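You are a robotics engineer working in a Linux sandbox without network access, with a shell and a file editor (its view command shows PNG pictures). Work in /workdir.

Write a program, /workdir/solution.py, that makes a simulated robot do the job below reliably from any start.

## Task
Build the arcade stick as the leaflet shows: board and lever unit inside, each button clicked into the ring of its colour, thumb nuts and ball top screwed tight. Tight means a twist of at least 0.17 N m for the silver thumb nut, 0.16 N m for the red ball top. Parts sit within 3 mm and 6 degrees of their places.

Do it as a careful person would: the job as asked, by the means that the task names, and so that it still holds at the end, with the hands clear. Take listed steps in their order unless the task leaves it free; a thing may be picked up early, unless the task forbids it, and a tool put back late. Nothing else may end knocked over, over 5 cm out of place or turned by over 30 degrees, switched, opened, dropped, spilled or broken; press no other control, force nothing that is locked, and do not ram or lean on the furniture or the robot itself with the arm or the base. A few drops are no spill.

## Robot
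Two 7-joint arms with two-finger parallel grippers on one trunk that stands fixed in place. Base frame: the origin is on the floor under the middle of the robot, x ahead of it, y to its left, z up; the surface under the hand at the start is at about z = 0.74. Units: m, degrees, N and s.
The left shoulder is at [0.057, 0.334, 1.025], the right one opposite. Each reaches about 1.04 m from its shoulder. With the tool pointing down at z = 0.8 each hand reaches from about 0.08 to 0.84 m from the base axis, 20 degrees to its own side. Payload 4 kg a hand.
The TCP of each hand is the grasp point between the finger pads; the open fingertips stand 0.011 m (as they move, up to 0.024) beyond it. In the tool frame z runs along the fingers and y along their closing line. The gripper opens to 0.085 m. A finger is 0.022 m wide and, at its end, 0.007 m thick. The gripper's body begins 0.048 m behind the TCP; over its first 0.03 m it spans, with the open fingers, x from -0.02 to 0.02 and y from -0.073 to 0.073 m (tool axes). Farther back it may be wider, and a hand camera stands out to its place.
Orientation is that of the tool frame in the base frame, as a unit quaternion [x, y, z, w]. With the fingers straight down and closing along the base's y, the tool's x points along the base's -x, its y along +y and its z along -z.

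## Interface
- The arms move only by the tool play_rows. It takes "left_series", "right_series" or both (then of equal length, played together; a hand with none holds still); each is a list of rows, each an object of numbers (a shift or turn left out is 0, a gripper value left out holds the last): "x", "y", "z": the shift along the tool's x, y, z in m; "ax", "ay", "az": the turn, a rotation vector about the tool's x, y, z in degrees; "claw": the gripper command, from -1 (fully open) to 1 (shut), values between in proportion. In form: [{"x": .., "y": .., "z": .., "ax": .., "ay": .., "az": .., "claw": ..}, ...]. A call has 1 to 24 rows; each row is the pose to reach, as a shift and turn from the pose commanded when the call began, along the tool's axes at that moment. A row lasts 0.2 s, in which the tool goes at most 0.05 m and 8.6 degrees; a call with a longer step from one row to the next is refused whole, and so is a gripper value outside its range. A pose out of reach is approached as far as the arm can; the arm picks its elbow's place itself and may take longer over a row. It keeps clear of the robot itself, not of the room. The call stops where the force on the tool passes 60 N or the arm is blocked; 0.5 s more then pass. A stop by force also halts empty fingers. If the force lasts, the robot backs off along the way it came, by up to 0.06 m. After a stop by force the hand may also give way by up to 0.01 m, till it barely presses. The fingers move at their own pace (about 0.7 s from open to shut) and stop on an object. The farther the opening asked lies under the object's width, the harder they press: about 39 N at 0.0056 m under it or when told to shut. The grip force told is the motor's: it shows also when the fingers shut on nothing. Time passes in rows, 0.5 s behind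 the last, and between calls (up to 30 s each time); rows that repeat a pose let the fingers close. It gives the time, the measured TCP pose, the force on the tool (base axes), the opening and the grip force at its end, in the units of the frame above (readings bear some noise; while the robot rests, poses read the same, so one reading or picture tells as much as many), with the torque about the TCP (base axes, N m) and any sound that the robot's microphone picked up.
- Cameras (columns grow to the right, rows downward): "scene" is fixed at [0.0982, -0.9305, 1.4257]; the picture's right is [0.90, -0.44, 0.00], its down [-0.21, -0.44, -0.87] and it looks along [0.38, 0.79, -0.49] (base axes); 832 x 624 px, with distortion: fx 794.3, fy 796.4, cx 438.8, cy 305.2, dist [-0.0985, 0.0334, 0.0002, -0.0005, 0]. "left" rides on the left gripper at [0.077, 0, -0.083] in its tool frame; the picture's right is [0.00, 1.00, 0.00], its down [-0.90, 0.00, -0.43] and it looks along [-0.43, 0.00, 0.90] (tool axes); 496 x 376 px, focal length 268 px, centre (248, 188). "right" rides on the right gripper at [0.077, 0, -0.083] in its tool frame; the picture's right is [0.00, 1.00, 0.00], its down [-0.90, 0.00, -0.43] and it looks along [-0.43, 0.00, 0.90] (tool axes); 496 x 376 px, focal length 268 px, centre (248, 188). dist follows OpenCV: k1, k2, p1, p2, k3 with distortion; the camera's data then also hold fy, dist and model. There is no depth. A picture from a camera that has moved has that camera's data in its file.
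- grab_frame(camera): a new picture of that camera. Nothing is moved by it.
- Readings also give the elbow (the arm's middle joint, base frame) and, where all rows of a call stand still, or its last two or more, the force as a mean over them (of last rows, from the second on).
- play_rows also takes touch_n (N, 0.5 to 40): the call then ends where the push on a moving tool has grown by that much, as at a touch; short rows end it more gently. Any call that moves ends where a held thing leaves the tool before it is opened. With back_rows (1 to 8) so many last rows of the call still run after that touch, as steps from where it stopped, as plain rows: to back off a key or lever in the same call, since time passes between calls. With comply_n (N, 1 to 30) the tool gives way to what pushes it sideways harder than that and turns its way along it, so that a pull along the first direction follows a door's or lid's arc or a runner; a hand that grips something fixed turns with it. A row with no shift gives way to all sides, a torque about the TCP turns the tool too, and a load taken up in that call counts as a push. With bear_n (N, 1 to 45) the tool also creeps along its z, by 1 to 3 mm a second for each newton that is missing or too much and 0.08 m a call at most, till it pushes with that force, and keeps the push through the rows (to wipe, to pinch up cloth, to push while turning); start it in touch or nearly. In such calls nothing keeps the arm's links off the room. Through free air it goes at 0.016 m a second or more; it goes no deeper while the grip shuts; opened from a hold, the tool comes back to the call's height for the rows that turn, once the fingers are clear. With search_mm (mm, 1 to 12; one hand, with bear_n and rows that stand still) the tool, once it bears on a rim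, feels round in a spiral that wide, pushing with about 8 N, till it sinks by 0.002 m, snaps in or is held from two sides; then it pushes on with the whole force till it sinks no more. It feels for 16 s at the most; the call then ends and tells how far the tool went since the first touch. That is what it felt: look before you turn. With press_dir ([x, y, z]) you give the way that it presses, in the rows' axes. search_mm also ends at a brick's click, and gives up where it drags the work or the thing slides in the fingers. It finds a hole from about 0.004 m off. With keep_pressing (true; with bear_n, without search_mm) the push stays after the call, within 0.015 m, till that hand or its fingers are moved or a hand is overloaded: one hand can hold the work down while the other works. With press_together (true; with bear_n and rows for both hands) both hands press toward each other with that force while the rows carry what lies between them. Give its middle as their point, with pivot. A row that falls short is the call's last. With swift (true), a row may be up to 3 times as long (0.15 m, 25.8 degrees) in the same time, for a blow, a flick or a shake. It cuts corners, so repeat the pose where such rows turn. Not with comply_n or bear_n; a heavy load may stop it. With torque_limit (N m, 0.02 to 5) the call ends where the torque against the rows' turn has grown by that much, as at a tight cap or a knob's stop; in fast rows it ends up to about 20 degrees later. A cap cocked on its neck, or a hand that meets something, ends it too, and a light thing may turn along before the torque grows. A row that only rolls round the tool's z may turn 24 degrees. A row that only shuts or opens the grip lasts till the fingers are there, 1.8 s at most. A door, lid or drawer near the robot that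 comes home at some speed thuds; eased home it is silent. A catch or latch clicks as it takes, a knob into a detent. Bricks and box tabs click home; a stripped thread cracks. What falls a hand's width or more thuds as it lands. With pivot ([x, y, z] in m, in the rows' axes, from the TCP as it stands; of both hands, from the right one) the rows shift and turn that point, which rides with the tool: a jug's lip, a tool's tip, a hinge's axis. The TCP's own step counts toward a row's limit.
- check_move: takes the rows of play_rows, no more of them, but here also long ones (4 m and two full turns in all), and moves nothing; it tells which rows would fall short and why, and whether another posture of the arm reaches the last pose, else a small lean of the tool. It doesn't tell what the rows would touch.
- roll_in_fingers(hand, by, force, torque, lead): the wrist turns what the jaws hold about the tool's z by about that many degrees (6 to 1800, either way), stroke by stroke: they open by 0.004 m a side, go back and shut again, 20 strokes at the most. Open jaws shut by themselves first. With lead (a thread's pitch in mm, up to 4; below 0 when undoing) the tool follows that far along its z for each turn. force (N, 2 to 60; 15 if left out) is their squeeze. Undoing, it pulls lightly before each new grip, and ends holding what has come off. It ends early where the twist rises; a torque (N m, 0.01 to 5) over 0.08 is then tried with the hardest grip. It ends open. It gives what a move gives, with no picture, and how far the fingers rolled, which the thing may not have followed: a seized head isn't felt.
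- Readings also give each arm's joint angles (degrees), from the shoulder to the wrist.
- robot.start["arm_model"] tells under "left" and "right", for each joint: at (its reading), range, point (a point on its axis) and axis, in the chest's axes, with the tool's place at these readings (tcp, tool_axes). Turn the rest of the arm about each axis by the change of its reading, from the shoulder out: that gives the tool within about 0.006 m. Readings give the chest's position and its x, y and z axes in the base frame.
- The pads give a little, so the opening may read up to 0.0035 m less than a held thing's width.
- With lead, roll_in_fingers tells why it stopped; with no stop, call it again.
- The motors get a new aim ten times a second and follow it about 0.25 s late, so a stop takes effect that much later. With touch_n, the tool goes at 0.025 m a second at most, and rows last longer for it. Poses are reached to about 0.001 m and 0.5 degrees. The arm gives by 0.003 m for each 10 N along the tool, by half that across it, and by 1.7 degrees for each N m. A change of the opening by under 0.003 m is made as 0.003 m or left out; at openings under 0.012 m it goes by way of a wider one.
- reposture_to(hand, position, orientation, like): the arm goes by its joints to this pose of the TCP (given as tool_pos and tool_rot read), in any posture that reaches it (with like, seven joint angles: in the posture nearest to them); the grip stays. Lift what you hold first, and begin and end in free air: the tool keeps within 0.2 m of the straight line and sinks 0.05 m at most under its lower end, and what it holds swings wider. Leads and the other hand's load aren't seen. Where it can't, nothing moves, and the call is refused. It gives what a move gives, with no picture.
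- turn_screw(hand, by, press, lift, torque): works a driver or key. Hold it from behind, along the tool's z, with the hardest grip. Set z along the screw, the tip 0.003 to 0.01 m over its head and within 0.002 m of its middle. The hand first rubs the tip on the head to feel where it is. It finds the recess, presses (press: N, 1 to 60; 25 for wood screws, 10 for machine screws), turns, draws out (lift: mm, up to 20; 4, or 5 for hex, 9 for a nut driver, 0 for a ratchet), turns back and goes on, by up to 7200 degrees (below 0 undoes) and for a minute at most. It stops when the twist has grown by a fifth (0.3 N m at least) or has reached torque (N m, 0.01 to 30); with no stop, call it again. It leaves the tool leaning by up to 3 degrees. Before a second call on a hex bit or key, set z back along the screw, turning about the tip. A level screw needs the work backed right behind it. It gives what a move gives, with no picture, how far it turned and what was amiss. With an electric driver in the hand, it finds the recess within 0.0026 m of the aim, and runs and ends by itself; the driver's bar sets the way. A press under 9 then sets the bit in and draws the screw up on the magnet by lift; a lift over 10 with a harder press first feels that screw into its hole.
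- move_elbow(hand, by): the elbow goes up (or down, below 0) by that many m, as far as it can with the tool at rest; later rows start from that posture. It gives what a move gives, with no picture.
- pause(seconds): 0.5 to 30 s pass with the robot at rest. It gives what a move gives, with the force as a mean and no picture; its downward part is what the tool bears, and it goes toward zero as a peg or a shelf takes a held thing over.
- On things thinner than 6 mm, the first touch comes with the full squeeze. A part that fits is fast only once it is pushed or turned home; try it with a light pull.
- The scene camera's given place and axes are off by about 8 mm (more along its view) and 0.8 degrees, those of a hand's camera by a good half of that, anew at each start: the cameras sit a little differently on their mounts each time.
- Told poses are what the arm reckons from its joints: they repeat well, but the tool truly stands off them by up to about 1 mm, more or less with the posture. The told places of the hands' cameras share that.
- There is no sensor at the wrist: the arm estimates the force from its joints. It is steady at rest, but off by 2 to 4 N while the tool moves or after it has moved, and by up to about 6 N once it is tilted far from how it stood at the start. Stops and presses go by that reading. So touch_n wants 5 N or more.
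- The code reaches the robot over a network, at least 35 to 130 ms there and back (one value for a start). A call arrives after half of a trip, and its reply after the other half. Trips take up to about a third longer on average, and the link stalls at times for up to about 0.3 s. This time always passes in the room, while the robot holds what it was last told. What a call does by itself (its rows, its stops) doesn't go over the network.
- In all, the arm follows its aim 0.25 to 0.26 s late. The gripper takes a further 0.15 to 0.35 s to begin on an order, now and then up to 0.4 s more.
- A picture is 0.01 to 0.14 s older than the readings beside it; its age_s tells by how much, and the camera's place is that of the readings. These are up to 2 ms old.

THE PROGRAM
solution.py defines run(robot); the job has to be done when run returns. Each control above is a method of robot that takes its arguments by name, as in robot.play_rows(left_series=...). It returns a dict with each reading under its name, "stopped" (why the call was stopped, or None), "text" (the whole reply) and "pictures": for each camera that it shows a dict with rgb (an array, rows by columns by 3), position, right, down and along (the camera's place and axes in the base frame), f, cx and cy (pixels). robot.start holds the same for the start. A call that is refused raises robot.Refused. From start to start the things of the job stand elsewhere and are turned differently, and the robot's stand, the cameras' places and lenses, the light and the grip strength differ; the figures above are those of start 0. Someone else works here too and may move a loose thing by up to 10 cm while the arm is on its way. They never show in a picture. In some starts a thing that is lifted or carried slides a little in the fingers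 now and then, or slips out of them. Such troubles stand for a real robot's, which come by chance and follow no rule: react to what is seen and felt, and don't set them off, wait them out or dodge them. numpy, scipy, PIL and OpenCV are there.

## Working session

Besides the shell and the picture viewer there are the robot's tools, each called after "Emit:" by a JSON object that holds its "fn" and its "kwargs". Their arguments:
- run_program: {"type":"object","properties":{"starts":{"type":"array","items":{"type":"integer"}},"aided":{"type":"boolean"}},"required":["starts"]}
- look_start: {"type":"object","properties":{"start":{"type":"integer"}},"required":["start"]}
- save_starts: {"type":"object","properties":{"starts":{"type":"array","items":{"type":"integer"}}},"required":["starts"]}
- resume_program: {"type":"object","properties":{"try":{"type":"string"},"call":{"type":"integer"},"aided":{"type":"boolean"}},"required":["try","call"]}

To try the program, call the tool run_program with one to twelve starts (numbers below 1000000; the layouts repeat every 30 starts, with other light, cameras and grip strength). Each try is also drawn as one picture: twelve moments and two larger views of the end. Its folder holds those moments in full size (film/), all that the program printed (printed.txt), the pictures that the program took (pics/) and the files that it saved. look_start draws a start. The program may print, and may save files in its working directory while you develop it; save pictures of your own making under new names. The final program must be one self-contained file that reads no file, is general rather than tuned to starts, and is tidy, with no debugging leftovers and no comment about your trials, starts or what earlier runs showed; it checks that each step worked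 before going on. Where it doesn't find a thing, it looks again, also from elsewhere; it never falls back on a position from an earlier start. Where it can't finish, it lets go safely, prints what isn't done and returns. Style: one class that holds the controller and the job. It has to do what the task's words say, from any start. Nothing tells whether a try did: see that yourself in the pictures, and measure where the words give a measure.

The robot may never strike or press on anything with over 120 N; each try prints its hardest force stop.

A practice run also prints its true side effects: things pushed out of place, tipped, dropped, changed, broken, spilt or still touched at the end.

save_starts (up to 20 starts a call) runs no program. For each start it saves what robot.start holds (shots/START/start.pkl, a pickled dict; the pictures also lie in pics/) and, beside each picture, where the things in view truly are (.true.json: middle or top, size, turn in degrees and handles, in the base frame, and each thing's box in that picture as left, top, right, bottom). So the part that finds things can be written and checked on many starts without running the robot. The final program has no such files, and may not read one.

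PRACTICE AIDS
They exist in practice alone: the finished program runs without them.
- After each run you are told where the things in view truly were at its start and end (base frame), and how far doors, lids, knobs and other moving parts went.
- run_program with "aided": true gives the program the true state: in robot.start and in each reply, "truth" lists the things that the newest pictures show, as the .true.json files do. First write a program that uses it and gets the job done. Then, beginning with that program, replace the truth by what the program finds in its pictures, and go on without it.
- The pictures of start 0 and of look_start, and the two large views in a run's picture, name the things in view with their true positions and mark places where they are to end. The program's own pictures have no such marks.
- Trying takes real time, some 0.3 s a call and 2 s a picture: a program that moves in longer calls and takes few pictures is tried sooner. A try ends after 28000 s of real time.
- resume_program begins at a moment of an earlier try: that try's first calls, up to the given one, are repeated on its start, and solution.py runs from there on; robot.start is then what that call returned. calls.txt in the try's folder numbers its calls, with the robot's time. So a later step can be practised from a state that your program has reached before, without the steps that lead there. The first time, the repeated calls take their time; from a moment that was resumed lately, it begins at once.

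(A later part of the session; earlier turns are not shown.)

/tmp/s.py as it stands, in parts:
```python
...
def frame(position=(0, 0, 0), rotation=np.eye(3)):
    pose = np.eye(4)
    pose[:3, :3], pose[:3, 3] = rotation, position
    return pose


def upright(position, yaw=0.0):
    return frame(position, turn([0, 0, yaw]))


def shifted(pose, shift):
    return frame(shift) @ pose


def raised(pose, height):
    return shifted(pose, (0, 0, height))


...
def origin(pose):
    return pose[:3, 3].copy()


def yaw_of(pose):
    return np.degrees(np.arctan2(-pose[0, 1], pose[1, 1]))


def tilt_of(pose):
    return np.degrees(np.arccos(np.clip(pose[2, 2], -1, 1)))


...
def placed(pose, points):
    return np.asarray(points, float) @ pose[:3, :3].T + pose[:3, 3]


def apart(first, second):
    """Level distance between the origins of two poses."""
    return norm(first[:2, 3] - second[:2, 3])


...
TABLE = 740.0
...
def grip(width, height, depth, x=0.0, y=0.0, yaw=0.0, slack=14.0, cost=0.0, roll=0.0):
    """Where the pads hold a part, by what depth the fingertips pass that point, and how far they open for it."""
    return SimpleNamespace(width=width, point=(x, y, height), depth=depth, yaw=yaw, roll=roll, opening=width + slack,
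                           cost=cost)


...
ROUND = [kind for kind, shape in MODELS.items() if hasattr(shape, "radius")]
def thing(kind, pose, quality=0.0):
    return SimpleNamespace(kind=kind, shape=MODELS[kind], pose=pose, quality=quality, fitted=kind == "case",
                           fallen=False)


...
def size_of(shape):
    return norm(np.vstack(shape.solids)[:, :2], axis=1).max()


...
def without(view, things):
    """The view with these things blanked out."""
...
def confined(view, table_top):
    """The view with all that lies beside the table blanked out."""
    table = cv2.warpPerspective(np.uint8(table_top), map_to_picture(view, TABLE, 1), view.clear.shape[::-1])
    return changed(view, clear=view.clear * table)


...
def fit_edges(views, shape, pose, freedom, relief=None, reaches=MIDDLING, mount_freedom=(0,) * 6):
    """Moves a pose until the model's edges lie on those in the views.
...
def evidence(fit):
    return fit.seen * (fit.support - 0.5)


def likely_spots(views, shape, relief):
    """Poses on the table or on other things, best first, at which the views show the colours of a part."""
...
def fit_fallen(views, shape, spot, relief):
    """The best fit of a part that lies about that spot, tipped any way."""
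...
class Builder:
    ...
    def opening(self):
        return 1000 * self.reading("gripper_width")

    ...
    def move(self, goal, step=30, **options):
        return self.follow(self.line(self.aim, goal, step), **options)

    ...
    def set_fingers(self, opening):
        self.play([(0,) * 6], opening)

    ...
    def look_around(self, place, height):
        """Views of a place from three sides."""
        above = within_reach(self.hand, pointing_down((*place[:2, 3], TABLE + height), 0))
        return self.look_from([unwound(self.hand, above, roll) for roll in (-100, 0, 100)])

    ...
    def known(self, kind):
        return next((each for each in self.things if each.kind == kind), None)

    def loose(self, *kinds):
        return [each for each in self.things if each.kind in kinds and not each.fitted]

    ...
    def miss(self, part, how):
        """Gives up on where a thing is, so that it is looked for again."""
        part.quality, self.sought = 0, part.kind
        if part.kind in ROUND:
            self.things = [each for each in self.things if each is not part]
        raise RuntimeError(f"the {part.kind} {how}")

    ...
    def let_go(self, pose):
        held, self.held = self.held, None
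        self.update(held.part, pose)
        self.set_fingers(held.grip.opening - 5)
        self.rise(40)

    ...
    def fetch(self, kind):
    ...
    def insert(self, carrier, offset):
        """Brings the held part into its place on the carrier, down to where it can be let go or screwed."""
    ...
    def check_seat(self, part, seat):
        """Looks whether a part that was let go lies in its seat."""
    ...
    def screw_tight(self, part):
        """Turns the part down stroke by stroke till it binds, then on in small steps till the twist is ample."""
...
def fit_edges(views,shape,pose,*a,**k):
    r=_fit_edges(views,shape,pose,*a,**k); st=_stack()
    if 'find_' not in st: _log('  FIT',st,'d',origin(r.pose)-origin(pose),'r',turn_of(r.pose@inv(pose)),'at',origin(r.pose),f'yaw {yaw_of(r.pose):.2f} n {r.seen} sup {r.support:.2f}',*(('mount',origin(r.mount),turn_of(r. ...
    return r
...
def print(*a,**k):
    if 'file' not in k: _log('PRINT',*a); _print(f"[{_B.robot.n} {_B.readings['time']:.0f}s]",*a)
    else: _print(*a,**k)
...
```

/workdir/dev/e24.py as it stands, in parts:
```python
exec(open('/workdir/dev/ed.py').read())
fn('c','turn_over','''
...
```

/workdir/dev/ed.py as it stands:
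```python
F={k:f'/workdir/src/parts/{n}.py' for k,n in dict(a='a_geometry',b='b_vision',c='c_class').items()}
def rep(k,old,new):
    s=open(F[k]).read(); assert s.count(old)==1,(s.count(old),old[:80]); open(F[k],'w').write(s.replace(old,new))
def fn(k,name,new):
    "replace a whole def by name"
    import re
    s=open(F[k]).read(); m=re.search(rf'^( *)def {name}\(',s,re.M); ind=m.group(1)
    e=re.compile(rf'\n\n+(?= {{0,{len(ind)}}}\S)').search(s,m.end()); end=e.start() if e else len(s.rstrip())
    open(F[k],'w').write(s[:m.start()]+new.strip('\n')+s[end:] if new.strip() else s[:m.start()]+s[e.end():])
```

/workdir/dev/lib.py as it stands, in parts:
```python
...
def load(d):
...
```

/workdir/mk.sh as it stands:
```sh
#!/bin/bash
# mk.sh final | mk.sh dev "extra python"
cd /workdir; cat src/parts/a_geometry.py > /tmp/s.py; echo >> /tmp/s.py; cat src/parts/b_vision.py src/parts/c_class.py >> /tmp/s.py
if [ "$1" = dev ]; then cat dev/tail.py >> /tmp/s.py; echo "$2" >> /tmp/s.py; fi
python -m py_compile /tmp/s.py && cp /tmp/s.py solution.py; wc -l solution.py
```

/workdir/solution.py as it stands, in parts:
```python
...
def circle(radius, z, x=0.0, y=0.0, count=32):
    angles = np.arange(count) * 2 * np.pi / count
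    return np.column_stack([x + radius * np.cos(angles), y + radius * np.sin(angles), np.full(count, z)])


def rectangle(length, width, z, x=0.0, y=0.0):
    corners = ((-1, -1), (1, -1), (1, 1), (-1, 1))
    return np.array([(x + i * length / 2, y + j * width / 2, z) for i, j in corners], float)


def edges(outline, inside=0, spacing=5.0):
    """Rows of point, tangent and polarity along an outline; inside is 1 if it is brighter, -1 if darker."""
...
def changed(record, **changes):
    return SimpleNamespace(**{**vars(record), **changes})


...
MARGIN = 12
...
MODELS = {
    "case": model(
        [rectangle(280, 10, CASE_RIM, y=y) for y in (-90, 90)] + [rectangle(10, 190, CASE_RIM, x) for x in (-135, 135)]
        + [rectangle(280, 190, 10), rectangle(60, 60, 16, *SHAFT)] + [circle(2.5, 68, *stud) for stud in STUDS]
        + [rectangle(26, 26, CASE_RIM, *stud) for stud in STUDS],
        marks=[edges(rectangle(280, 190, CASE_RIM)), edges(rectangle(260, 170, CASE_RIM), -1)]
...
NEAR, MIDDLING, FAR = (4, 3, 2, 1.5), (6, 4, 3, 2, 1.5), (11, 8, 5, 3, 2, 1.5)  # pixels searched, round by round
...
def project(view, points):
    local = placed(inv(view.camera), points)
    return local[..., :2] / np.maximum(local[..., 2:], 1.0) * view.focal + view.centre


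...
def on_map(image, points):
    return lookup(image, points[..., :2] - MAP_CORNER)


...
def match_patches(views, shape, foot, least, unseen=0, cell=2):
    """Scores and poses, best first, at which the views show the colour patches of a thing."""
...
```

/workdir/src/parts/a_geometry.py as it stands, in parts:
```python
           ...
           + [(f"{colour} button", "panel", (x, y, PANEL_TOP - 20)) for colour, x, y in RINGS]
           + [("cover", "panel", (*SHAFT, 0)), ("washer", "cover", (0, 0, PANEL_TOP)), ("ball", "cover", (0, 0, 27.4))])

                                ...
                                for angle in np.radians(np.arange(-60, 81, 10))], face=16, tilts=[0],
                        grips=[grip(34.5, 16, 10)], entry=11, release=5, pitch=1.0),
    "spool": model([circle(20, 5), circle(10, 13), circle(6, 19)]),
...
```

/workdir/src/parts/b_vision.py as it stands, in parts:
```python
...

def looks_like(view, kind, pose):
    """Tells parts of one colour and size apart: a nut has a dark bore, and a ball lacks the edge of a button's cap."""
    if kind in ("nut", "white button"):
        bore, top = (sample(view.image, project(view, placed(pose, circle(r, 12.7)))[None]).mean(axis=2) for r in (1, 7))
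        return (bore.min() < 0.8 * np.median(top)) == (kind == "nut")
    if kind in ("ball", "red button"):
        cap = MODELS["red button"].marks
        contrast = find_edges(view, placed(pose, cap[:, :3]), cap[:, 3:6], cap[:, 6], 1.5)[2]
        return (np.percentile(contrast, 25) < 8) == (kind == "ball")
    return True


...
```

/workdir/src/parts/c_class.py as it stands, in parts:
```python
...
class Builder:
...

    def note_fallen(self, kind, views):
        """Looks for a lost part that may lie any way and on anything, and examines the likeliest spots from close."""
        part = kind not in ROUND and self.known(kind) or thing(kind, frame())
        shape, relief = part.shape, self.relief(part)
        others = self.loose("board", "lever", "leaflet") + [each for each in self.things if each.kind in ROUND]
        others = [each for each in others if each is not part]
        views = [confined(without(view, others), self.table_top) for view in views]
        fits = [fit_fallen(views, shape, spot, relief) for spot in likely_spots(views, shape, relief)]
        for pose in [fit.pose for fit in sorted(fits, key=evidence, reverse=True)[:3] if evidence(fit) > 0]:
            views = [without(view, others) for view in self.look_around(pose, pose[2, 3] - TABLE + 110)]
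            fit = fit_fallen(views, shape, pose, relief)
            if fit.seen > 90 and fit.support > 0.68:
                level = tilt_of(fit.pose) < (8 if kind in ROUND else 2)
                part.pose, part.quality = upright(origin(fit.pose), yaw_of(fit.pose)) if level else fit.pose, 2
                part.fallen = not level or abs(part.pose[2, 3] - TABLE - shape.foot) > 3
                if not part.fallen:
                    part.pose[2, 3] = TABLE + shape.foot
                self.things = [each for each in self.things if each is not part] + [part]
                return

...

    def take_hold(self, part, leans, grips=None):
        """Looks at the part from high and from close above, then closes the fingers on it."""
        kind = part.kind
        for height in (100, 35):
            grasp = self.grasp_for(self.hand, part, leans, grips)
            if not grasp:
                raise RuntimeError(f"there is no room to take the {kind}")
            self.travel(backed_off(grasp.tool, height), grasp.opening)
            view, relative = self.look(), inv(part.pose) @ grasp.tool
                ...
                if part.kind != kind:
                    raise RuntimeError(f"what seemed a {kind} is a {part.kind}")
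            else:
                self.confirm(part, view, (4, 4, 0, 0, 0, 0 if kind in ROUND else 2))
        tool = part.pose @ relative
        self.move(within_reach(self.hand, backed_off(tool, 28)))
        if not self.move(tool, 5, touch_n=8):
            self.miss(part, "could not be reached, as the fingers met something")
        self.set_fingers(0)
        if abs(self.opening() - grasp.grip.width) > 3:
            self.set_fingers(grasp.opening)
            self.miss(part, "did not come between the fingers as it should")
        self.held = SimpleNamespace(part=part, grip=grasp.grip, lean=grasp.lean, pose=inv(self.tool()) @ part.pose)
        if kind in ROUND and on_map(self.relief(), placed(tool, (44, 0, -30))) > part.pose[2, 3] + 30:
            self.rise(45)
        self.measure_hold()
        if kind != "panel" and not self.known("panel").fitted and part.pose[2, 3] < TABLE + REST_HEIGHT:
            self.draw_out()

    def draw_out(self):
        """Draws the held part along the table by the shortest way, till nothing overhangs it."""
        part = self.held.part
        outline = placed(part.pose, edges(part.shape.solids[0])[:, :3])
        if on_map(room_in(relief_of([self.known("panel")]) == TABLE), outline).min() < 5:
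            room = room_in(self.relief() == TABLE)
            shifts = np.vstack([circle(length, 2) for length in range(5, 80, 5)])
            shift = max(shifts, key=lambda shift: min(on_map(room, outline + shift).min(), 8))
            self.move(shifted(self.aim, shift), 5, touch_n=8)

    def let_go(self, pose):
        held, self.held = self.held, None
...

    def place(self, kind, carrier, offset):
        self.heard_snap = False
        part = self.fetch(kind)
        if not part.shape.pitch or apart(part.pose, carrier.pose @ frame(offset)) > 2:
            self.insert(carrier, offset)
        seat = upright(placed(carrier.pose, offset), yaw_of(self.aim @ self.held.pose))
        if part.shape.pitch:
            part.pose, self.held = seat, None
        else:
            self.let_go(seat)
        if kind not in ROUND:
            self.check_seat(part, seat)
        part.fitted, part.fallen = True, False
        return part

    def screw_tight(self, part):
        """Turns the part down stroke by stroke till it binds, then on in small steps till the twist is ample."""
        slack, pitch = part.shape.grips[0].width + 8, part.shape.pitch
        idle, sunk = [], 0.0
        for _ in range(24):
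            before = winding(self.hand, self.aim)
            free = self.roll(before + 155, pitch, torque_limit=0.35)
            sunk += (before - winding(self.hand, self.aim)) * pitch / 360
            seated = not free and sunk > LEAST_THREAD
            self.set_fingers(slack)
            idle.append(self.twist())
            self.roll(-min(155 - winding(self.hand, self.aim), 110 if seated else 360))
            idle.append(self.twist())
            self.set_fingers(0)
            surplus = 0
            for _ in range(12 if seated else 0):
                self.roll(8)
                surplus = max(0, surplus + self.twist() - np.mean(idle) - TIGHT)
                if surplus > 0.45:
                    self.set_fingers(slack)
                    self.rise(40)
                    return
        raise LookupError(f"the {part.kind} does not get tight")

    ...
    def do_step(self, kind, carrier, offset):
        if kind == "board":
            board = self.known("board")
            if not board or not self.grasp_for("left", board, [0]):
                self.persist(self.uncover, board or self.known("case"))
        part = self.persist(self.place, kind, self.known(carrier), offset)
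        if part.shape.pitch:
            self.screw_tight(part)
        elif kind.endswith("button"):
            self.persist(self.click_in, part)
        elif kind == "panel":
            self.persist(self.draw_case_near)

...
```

```bash
cd /workdir && grep -h "TRUTH\|PRINT" runs/033*/log.txt | cut -c1-330; grep "screw_tight/roll\|ease_in" runs/033*/log.txt | tail -24 | sed 's/  */ /g; s/screw_tight.//; s/ e \[[^]]*\]//; s/STOP.*/STOP/' | cut -c1-110
```

```text
166 290s TRUTH []
168 293s TRUTH []
171 295s PRINT The arcade stick is built.
96 153s l place/insert/ease_in/move 1 [504.1 335.2 873.7] y157 l15 F [ 1. -0.1 -0.3] Tz -0.16 w14.1 g42 J55
97 154s l place/insert/ease_in/move 4 [504.2 335.4 859.9] y157 l15 F [-0.1 0.9 5.8] Tz -0.09 w14.1 g42 J57
98 159s l place/insert/ease_in 21 [504.6 335.1 856.7] y157 l15 F [1.8 1.6 2.7] Tz 0.02 w14.1 g41 J57
99 161s l place/insert/ease_in/move 8 [504.3 335.2 833.8] y157 l15 F [ 2.1 2.2 -0.7] Tz -0.09 w14.1 g42 J61
116 184s l place/insert/ease_in/move 1 [509.4 334.3 856. ] y157 l0 F [1.2 1.7 0.4] Tz -0.1 w37.6 g41 J40
117 185s l place/insert/ease_in/move 5 [508.7 334.3 840.4] y157 l0 F [1.3 1.5 1. ] Tz 0.11 w37.6 g41 J41
118 190s l place/insert/ease_in 21 [508.9 335.4 839.7] y157 l0 F [ 1.4 -0.9 1. ] Tz -0.1 w37.6 g42 J41
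119 194s l place/insert/ease_in 15 [508.9 334.4 839.2] y157 l0 F [-0.8 0.4 1.7] Tz -0.02 w37.2 g41 J40
120 195s l place/insert/ease_in/move 6 [508.7 334.6 822.7] y157 l0 F [0.9 0.9 1.8] Tz -0.08 w37.2 g41 J41
137 215s l place/insert/ease_in/move 1 [509.7 334.3 873.8] y-133 l0 F [0.3 1.3 1.4] Tz 0.04 w33.4 g40 J-20
138 216s l place/insert/ease_in/move 4 [510.1 334.5 858.4] y-133 l0 F [1.9 1.1 0.6] Tz 0.16 w33.4 g40 J-18
139 221s l place/insert/ease_in 21 [510.5 334.3 857.4] y-133 l0 F [0.7 1.5 0.7] Tz -0.01 w33.4 g40 J-19
140 222s l place/insert/ease_in/move 2 [510.2 334.4 854.3] y-133 l1 F [0.8 2.4 5.1] Tz 0.05 w33.4 g40 J-18
141 225s l st/roll 9 [508.6 334.4 853.8] y25 l0 F [-3.7 0.3 3.9] Tz 0.1 w33.4 g40 J106
143 231s l st/roll 13 [509.9 334.2 853.4] y-24 l0 F [-1.4 1.2 1.4] Tz -0.06 w43.3 g0 J-103
145 240s l st/roll 13 [509.9 334.6 852.2] y26 l0 F [-0.8 1.8 2.8] Tz 0.09 w35.0 g42 J106
147 246s l st/roll 13 [510. 334.5 852.1] y-24 l0 F [0.4 0.5 1.5] Tz 0.15 w42.6 g0 J-103
149 252s l st/roll 13 [510.2 334.1 851.6] y26 l0 F [-0.1 -0.3 2.7] Tz -0.03 w33.4 g41 J104
151 258s l st/roll 13 [509.8 334.6 850.9] y-24 l0 F [-0.4 0.5 1.4] Tz -0.06 w42.9 g0 J-106
153 265s l st/roll 13 [510.2 334.8 850.5] y26 l0 F [-0.9 0.4 1.8] Tz 0.03 w33.4 g42 J108
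155 271s l st/roll 13 [510.2 334.5 850.5] y-24 l0 F [-0.5 0.5 0.2] Tz 0.01 w42.9 g0 J-104
157 277s l st/roll 13 [510.1 334.6 850. ] y26 l0 F [-4.6 0.9 2.3] Tz 0.32 w33.8 g42 J103 STOP
159 281s l st/roll 5 [510.5 334.9 849.8] y136 l0 F [-0.7 2.2 1.1] Tz -0.03 w42.9 g0 J47
161 283s l st/roll 1 [509.2 334.9 849.7] y129 l0 F [-0.9 1.9 2.2] Tz 0.7 w33.4 g42 J53
```

```bash
cd /workdir && python - <<'E'
import pickle,glob
for f in sorted(glob.glob('/workdir/runs/033_start51/v/*.pkl'))[-3:]:
    t=pickle.load(open(f,'rb'))['truth']; print(len(t),[x['name'][:9] for x in t][-4:])
seen=set()
for f in sorted(glob.glob('/workdir/runs/0[23][0-9]_start*/v/*.pkl')):
    if f[14:17] in('023','024','025'): continue
    for x in pickle.load(open(f,'rb'))['truth'] or []:
        if 'ball' in x['name'] and (f[14:25],x['centre'][2]) not in seen: seen.add((f[14:25],x['centre'][2])); print(f[14:],{k:v for k,v in x.items() if k not in('box','name')})
E
```

```text
16 ['green arc', 'blue arca', 'red arcad', 'yellow ar']
16 ['green arc', 'blue arca', 'red arcad', 'yellow ar']
16 ['green arc', 'blue arca', 'red arcad', 'yellow ar']
```

```bash
cd /workdir && python dev/t20.py 024 025 028 029
```

```text
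nut 99 sup [0.7  0.93 0.99] seen [84. 84. 84.] dz [-1.81  0.89  2.34] dxy [0.08 0.54 1.03] wrong-sup [0.56 0.9  0.99] wrong-dz [2.39 4.89 6.42] panel [0.7  0.93 1.  ]
cover 28 sup [0.45 0.82 0.94] seen [31. 33. 34.] dz [-1.66 -0.57  1.51] dxy [0.07 0.24 0.77] wrong-sup [0.56 0.86 0.96] wrong-dz [0.9  2.73 4.86] panel [0.75 0.88 1.  ]
washer 27 sup [0.75 0.94 1.  ] seen [32. 37. 41.] dz [-0.76 -0.11  1.22] dxy [0.06 0.3  0.72] wrong-sup [0.7  0.84 0.94] wrong-dz [2.55 3.73 5.04] panel [0.73 0.87 0.99]
ball 26 sup [0.52 0.67 1.  ] seen [42. 42. 44.] dz [1.59 3.14 4.24] dxy [0.06 0.18 0.72] wrong-sup [0.38 0.55 0.95] wrong-dz [5.25 6.7  7.52] panel [0.79 0.9  0.99]
```

View /workdir/v/a.png

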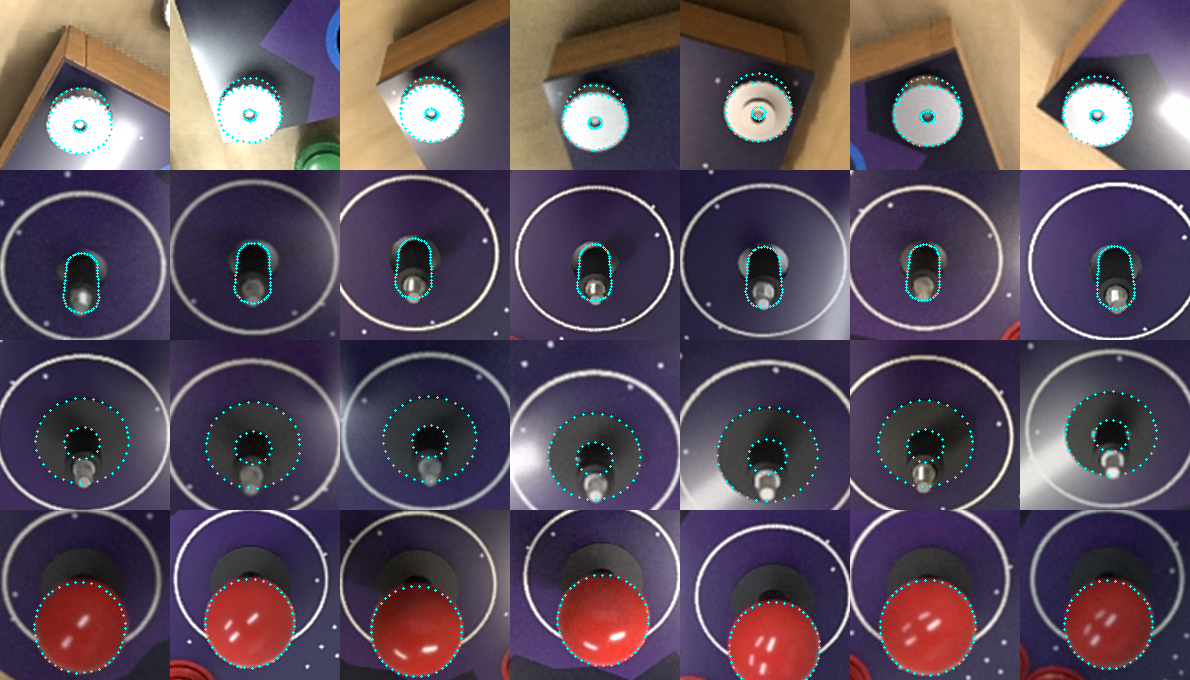

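```bash
cd /workdir && cat > dev/e25.py <<'E'
exec(open('/workdir/dev/ed.py').read())
rep('a','(0, 0, 27.4))','(0, 0, 29))')
rep('a','entry=11, release=5, pitch=1.0','entry=9.4, release=3.4, pitch=1.0')
rep('c','''            self.move(shifted(self.aim, shift), 5, touch_n=8)
''','''            self.move(shifted(self.aim, shift), 5, touch_n=8)
            part.pose = shifted(part.pose, shift * (1, 1, 0))
''')
fn('c','note_fallen','''
    def note_fallen(self, kind, views):
        """Looks for a lost part that may lie any way and on anything, and examines the likeliest spots from close."""
        part = kind not in ROUND and self.known(kind) or thing(kind, frame())
        shape, relief = part.shape, self.relief(part)
        others = self.loose("board", "lever", "leaflet") + [each for each in self.things if each.kind in ROUND]
        others = [each for each in others if each is not part]
        views = [confined(without(view, others), self.table_top) for view in views]
        fits = [fit_fallen(views, shape, spot, relief) for spot in likely_spots(views, shape, relief)]
        for pose in [fit.pose for fit in sorted(fits, key=evidence, reverse=True)[:3] if evidence(fit) > 0]:
            views = [without(view, others) for view in self.look_around(pose, pose[2, 3] - TABLE + 110)]
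            fit = fit_fallen(views, shape, pose, relief)
            if fit.seen > 90 and fit.support > 0.68:
                part.pose, part.fallen = settled(views, shape, fit, relief)
                part.quality = 2
                self.things = [each for each in self.things if each is not part] + [part]
                return
''')
rep('b','''def looks_like(''','''def settled(views, shape, fit, relief):
    """The pose of a part, made level if it nearly is, and whether it lies otherwise than a loose one stands."""
    tilt, level = tilt_of(fit.pose), upright(origin(fit.pose), yaw_of(fit.pose))
    standing = fit_edges(views, shape, raised(level, TABLE + shape.foot - level[2, 3]), (4, 4, 0, 0, 0, 2), relief)
    if tilt < 20 and standing.support > fit.support - 0.12:
        return standing.pose, False
    return level if size_of(shape) * np.radians(tilt) < 2 else fit.pose, True


def looks_like(''')
fn('c','place','''
    def place(self, kind, carrier, offset):
        """Fetches a part and fits it; a threaded one that has caught on its stud already is only screwed on."""
        self.heard_snap = False
        part = self.fetch(kind)
        if not part.shape.pitch or apart(part.pose, carrier.pose @ frame(offset)) > 2:
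            self.insert(carrier, offset)
        seat = upright(placed(carrier.pose, offset), yaw_of(self.aim @ self.held.pose))
        if part.shape.pitch:
            part.pose, self.held = seat, None
            self.screw_tight(part)
        else:
            self.let_go(seat)
        if kind not in ROUND:
            self.check_seat(part, seat)
        part.fitted, part.fallen = True, False
        return part
''')
rep('c','''        if part.shape.pitch:
            self.screw_tight(part)
        elif kind.endswith("button"):''','''        if kind.endswith("button"):''')
rep('c','''            self.set_fingers(0)
            surplus = 0
''','''            self.close_on(part, grip)
            surplus = 0
''')
rep('c','''        slack, pitch = part.shape.grips[0].width + 8, part.shape.pitch
        idle, sunk = [], 0.0
''','''        grip, pitch = part.shape.grips[0], part.shape.pitch
        slack, idle, sunk = grip.width + 8, [], 0.0
''')
rep('c','''        self.set_fingers(0)
        if abs(self.opening() - grasp.grip.width) > 3:
            self.set_fingers(grasp.opening)
            self.miss(part, "did not come between the fingers as it should")
''','''        self.close_on(part, grasp.grip)
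''')
rep('c','''    def take_hold(self''','''    def close_on(self, part, grip):
        self.set_fingers(0)
        if abs(self.opening() - grip.width) > 3:
            self.set_fingers(grip.opening)
            self.miss(part, "did not come between the fingers as it should")

    def take_hold(self''')
E
python dev/e25.py; ./mk.sh final; awk 'length>120{print FILENAME":"FNR": "$0}' src/parts/*.py; grep -h "screw_tight/set_fingers" runs/02[45]*/log.txt | grep -E " g[3-9][0-9]" | grep -oE " w[0-9]+" | sort | uniq -c
```

```text
1339 solution.py
src/parts/a_geometry.py:220:     return changed(SimpleNamespace(solids=solids, foot=0, tilts=(0, 15), hull=None, inside=0, face=0, symmetry=0, lean=0, sway=1.2,
src/parts/a_geometry.py:274:         marks=[edges(rectangle(96, 45, 1.6), 0, 3)] + [edges(rectangle(62, 8, 10.6, 1.2, y), 0, 3) for y in (-18.5, 18.5)]
src/parts/a_geometry.py:296:                        undermarks=[edges(circle(r, z, count=n)) for r, z, n in ((12.5, 4, 24), (6, 0, 8), (2.6, 0, 16))],
src/parts/a_geometry.py:308:                      patches=[("table", -1, [rectangle(40, 400, 0, 24)], []), ("pale", 1, [rectangle(12, 400, 0, 8)], []),
src/parts/b_vision.py:132:         corners = cv2.convexHull(np.float32(project(view, placed(pose, shape.hull))), clockwise=True, returnPoints=False)
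src/parts/b_vision.py:251:         bore, top = (sample(view.image, project(view, placed(pose, circle(r, 12.7)))[None]).mean(axis=2) for r in (1, 7))
src/parts/c_class.py:84:             height = max(height, pose[2, 3] + MARGIN + (np.maximum(on_map(relief, under), TABLE + 35) - under[:, 2]).max())
src/parts/c_class.py:202:             others = [each for each in self.things if each is not known and not (known and known.fitted and each.fitted)]
src/parts/c_class.py:519:         place, depth = raised(frame(offset), shape.release) @ option.spin, shape.entry - shape.release - option.spin[2, 3]
src/parts/c_class.py:626:                 fit = fit_edges(views, shape, pose, (5, 5, 0, 0, 0, 2), None, (12, 8, 6, 4, 3, 2, 1.5), (2, 2, 2, 1, 1, 1))
src/parts/c_class.py:645:         leaflets = [pose for _, pose in match_patches(views, MODELS["leaflet"], TABLE, 0.55, 5) if abs(yaw_of(pose)) < 45]
    538  w23
    211  w24
      3  w25
     57  w33
     69  w34
```

```bash
cd /workdir && cat > dev/e26.py <<'E'
exec(open('/workdir/dev/ed.py').read())
rep('a','''    return changed(SimpleNamespace(solids=solids, foot=0, tilts=(0, 15), hull=None, inside=0, face=0, symmetry=0, lean=0, sway=1.2,
                                   pitch=0, marks=np.vstack([np.zeros((0, 7)), *marks]),
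                                   undermarks=np.vstack([np.zeros((0, 7)), *undermarks])), **details)
''','''    marks, undermarks = (np.vstack([np.zeros((0, 7)), *rows]) for rows in (marks, undermarks))
    return changed(SimpleNamespace(solids=solids, marks=marks, undermarks=undermarks, foot=0, tilts=(0, 15), hull=None,
                                   inside=0, face=0, symmetry=0, lean=0, sway=1.2, pitch=0), **details)
''')
rep('a','''0, 3)] + [edges(rectangle(62, 8, 10.6''','''0, 3)]
        + [edges(rectangle(62, 8, 10.6''')
rep('a','''undermarks=[edges(circle(r, z, count=n)) for r, z, n in ((12.5, 4, 24), (6, 0, 8), (2.6, 0, 16))],''','''undermarks=[edges(circle(radius, z, count=count))
                                   for radius, z, count in ((12.5, 4, 24), (6, 0, 8), (2.6, 0, 16))],''')
rep('a','''[]), ("pale", 1, [rectangle(12, 400''','''[]),
                              ("pale", 1, [rectangle(12, 400''')
rep('b','''        corners = cv2.convexHull(np.float32(project(view, placed(pose, shape.hull))), clockwise=True, returnPoints=False)
''','''        pixels = np.float32(project(view, placed(pose, shape.hull)))
        corners = cv2.convexHull(pixels, clockwise=True, returnPoints=False)
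''')
rep('b','''.mean(axis=2) for r in (1, 7))''','''.mean(axis=2)
                     for r in (1, 7))''')
rep('c','''            height = max(height, pose[2, 3] + MARGIN + (np.maximum(on_map(relief, under), TABLE + 35) - under[:, 2]).max())
''','''            ground = np.maximum(on_map(relief, under), TABLE + 35)
            height = max(height, pose[2, 3] + MARGIN + (ground - under[:, 2]).max())
''')
rep('c','''            others = [each for each in self.things if each is not known and not (known and known.fitted and each.fitted)]
            foot = known.pose[2, 3] if known and known.fitted else TABLE + MODELS[kind].foot
''','''            fitted = known and known.fitted
            others = [each for each in self.things if each is not known and not (fitted and each.fitted)]
            foot = known.pose[2, 3] if fitted else TABLE + MODELS[kind].foot
''')
rep('c','''        place, depth = raised(frame(offset), shape.release) @ option.spin, shape.entry - shape.release - option.spin[2, 3]
''','''        place = raised(frame(offset), shape.release) @ option.spin
        depth = shape.entry - shape.release - option.spin[2, 3]
''')
rep('c','''(12, 8, 6, 4, 3, 2, 1.5), (2, 2, 2, 1, 1, 1))''','''(12, 8, *MIDDLING), (2, 2, 2, 1, 1, 1))''')
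rep('c','''        leaflets = [pose for _, pose in match_patches(views, MODELS["leaflet"], TABLE, 0.55, 5) if abs(yaw_of(pose)) < 45]
        self.things += [thing("leaflet", pose) for pose in leaflets[:1]]
''','''        matches = match_patches(views, MODELS["leaflet"], TABLE, 0.55, cell=5)
        self.things += [thing("leaflet", pose) for _, pose in matches if abs(yaw_of(pose)) < 45][:1]
''')
E
python dev/e26.py; ./mk.sh final; awk 'length>120' solution.py | wc -l; python -m pyflakes solution.py 2>&1 | head; python - <<'E'
import pickle,glob
for r in ('025','028','030'):
    print(r,[sum(t['kind']=='leaflet' for t in pickle.load(open(sorted(glob.glob(d+'/step*.pkl'))[0],'rb'))[1]['things']) for d in glob.glob(f'/workdir/runs/{r}*')])
E
./mk.sh dev ""
```

```text
1347 solution.py
0
python3.13: No module named pyflakes
025 [1, 1, 1, 1, 1, 1, 1, 1, 1, 1, 1, 1]
028 [1, 1, 1, 1]
030 [1, 1, 1, 1, 1, 1]
1415 solution.py
```

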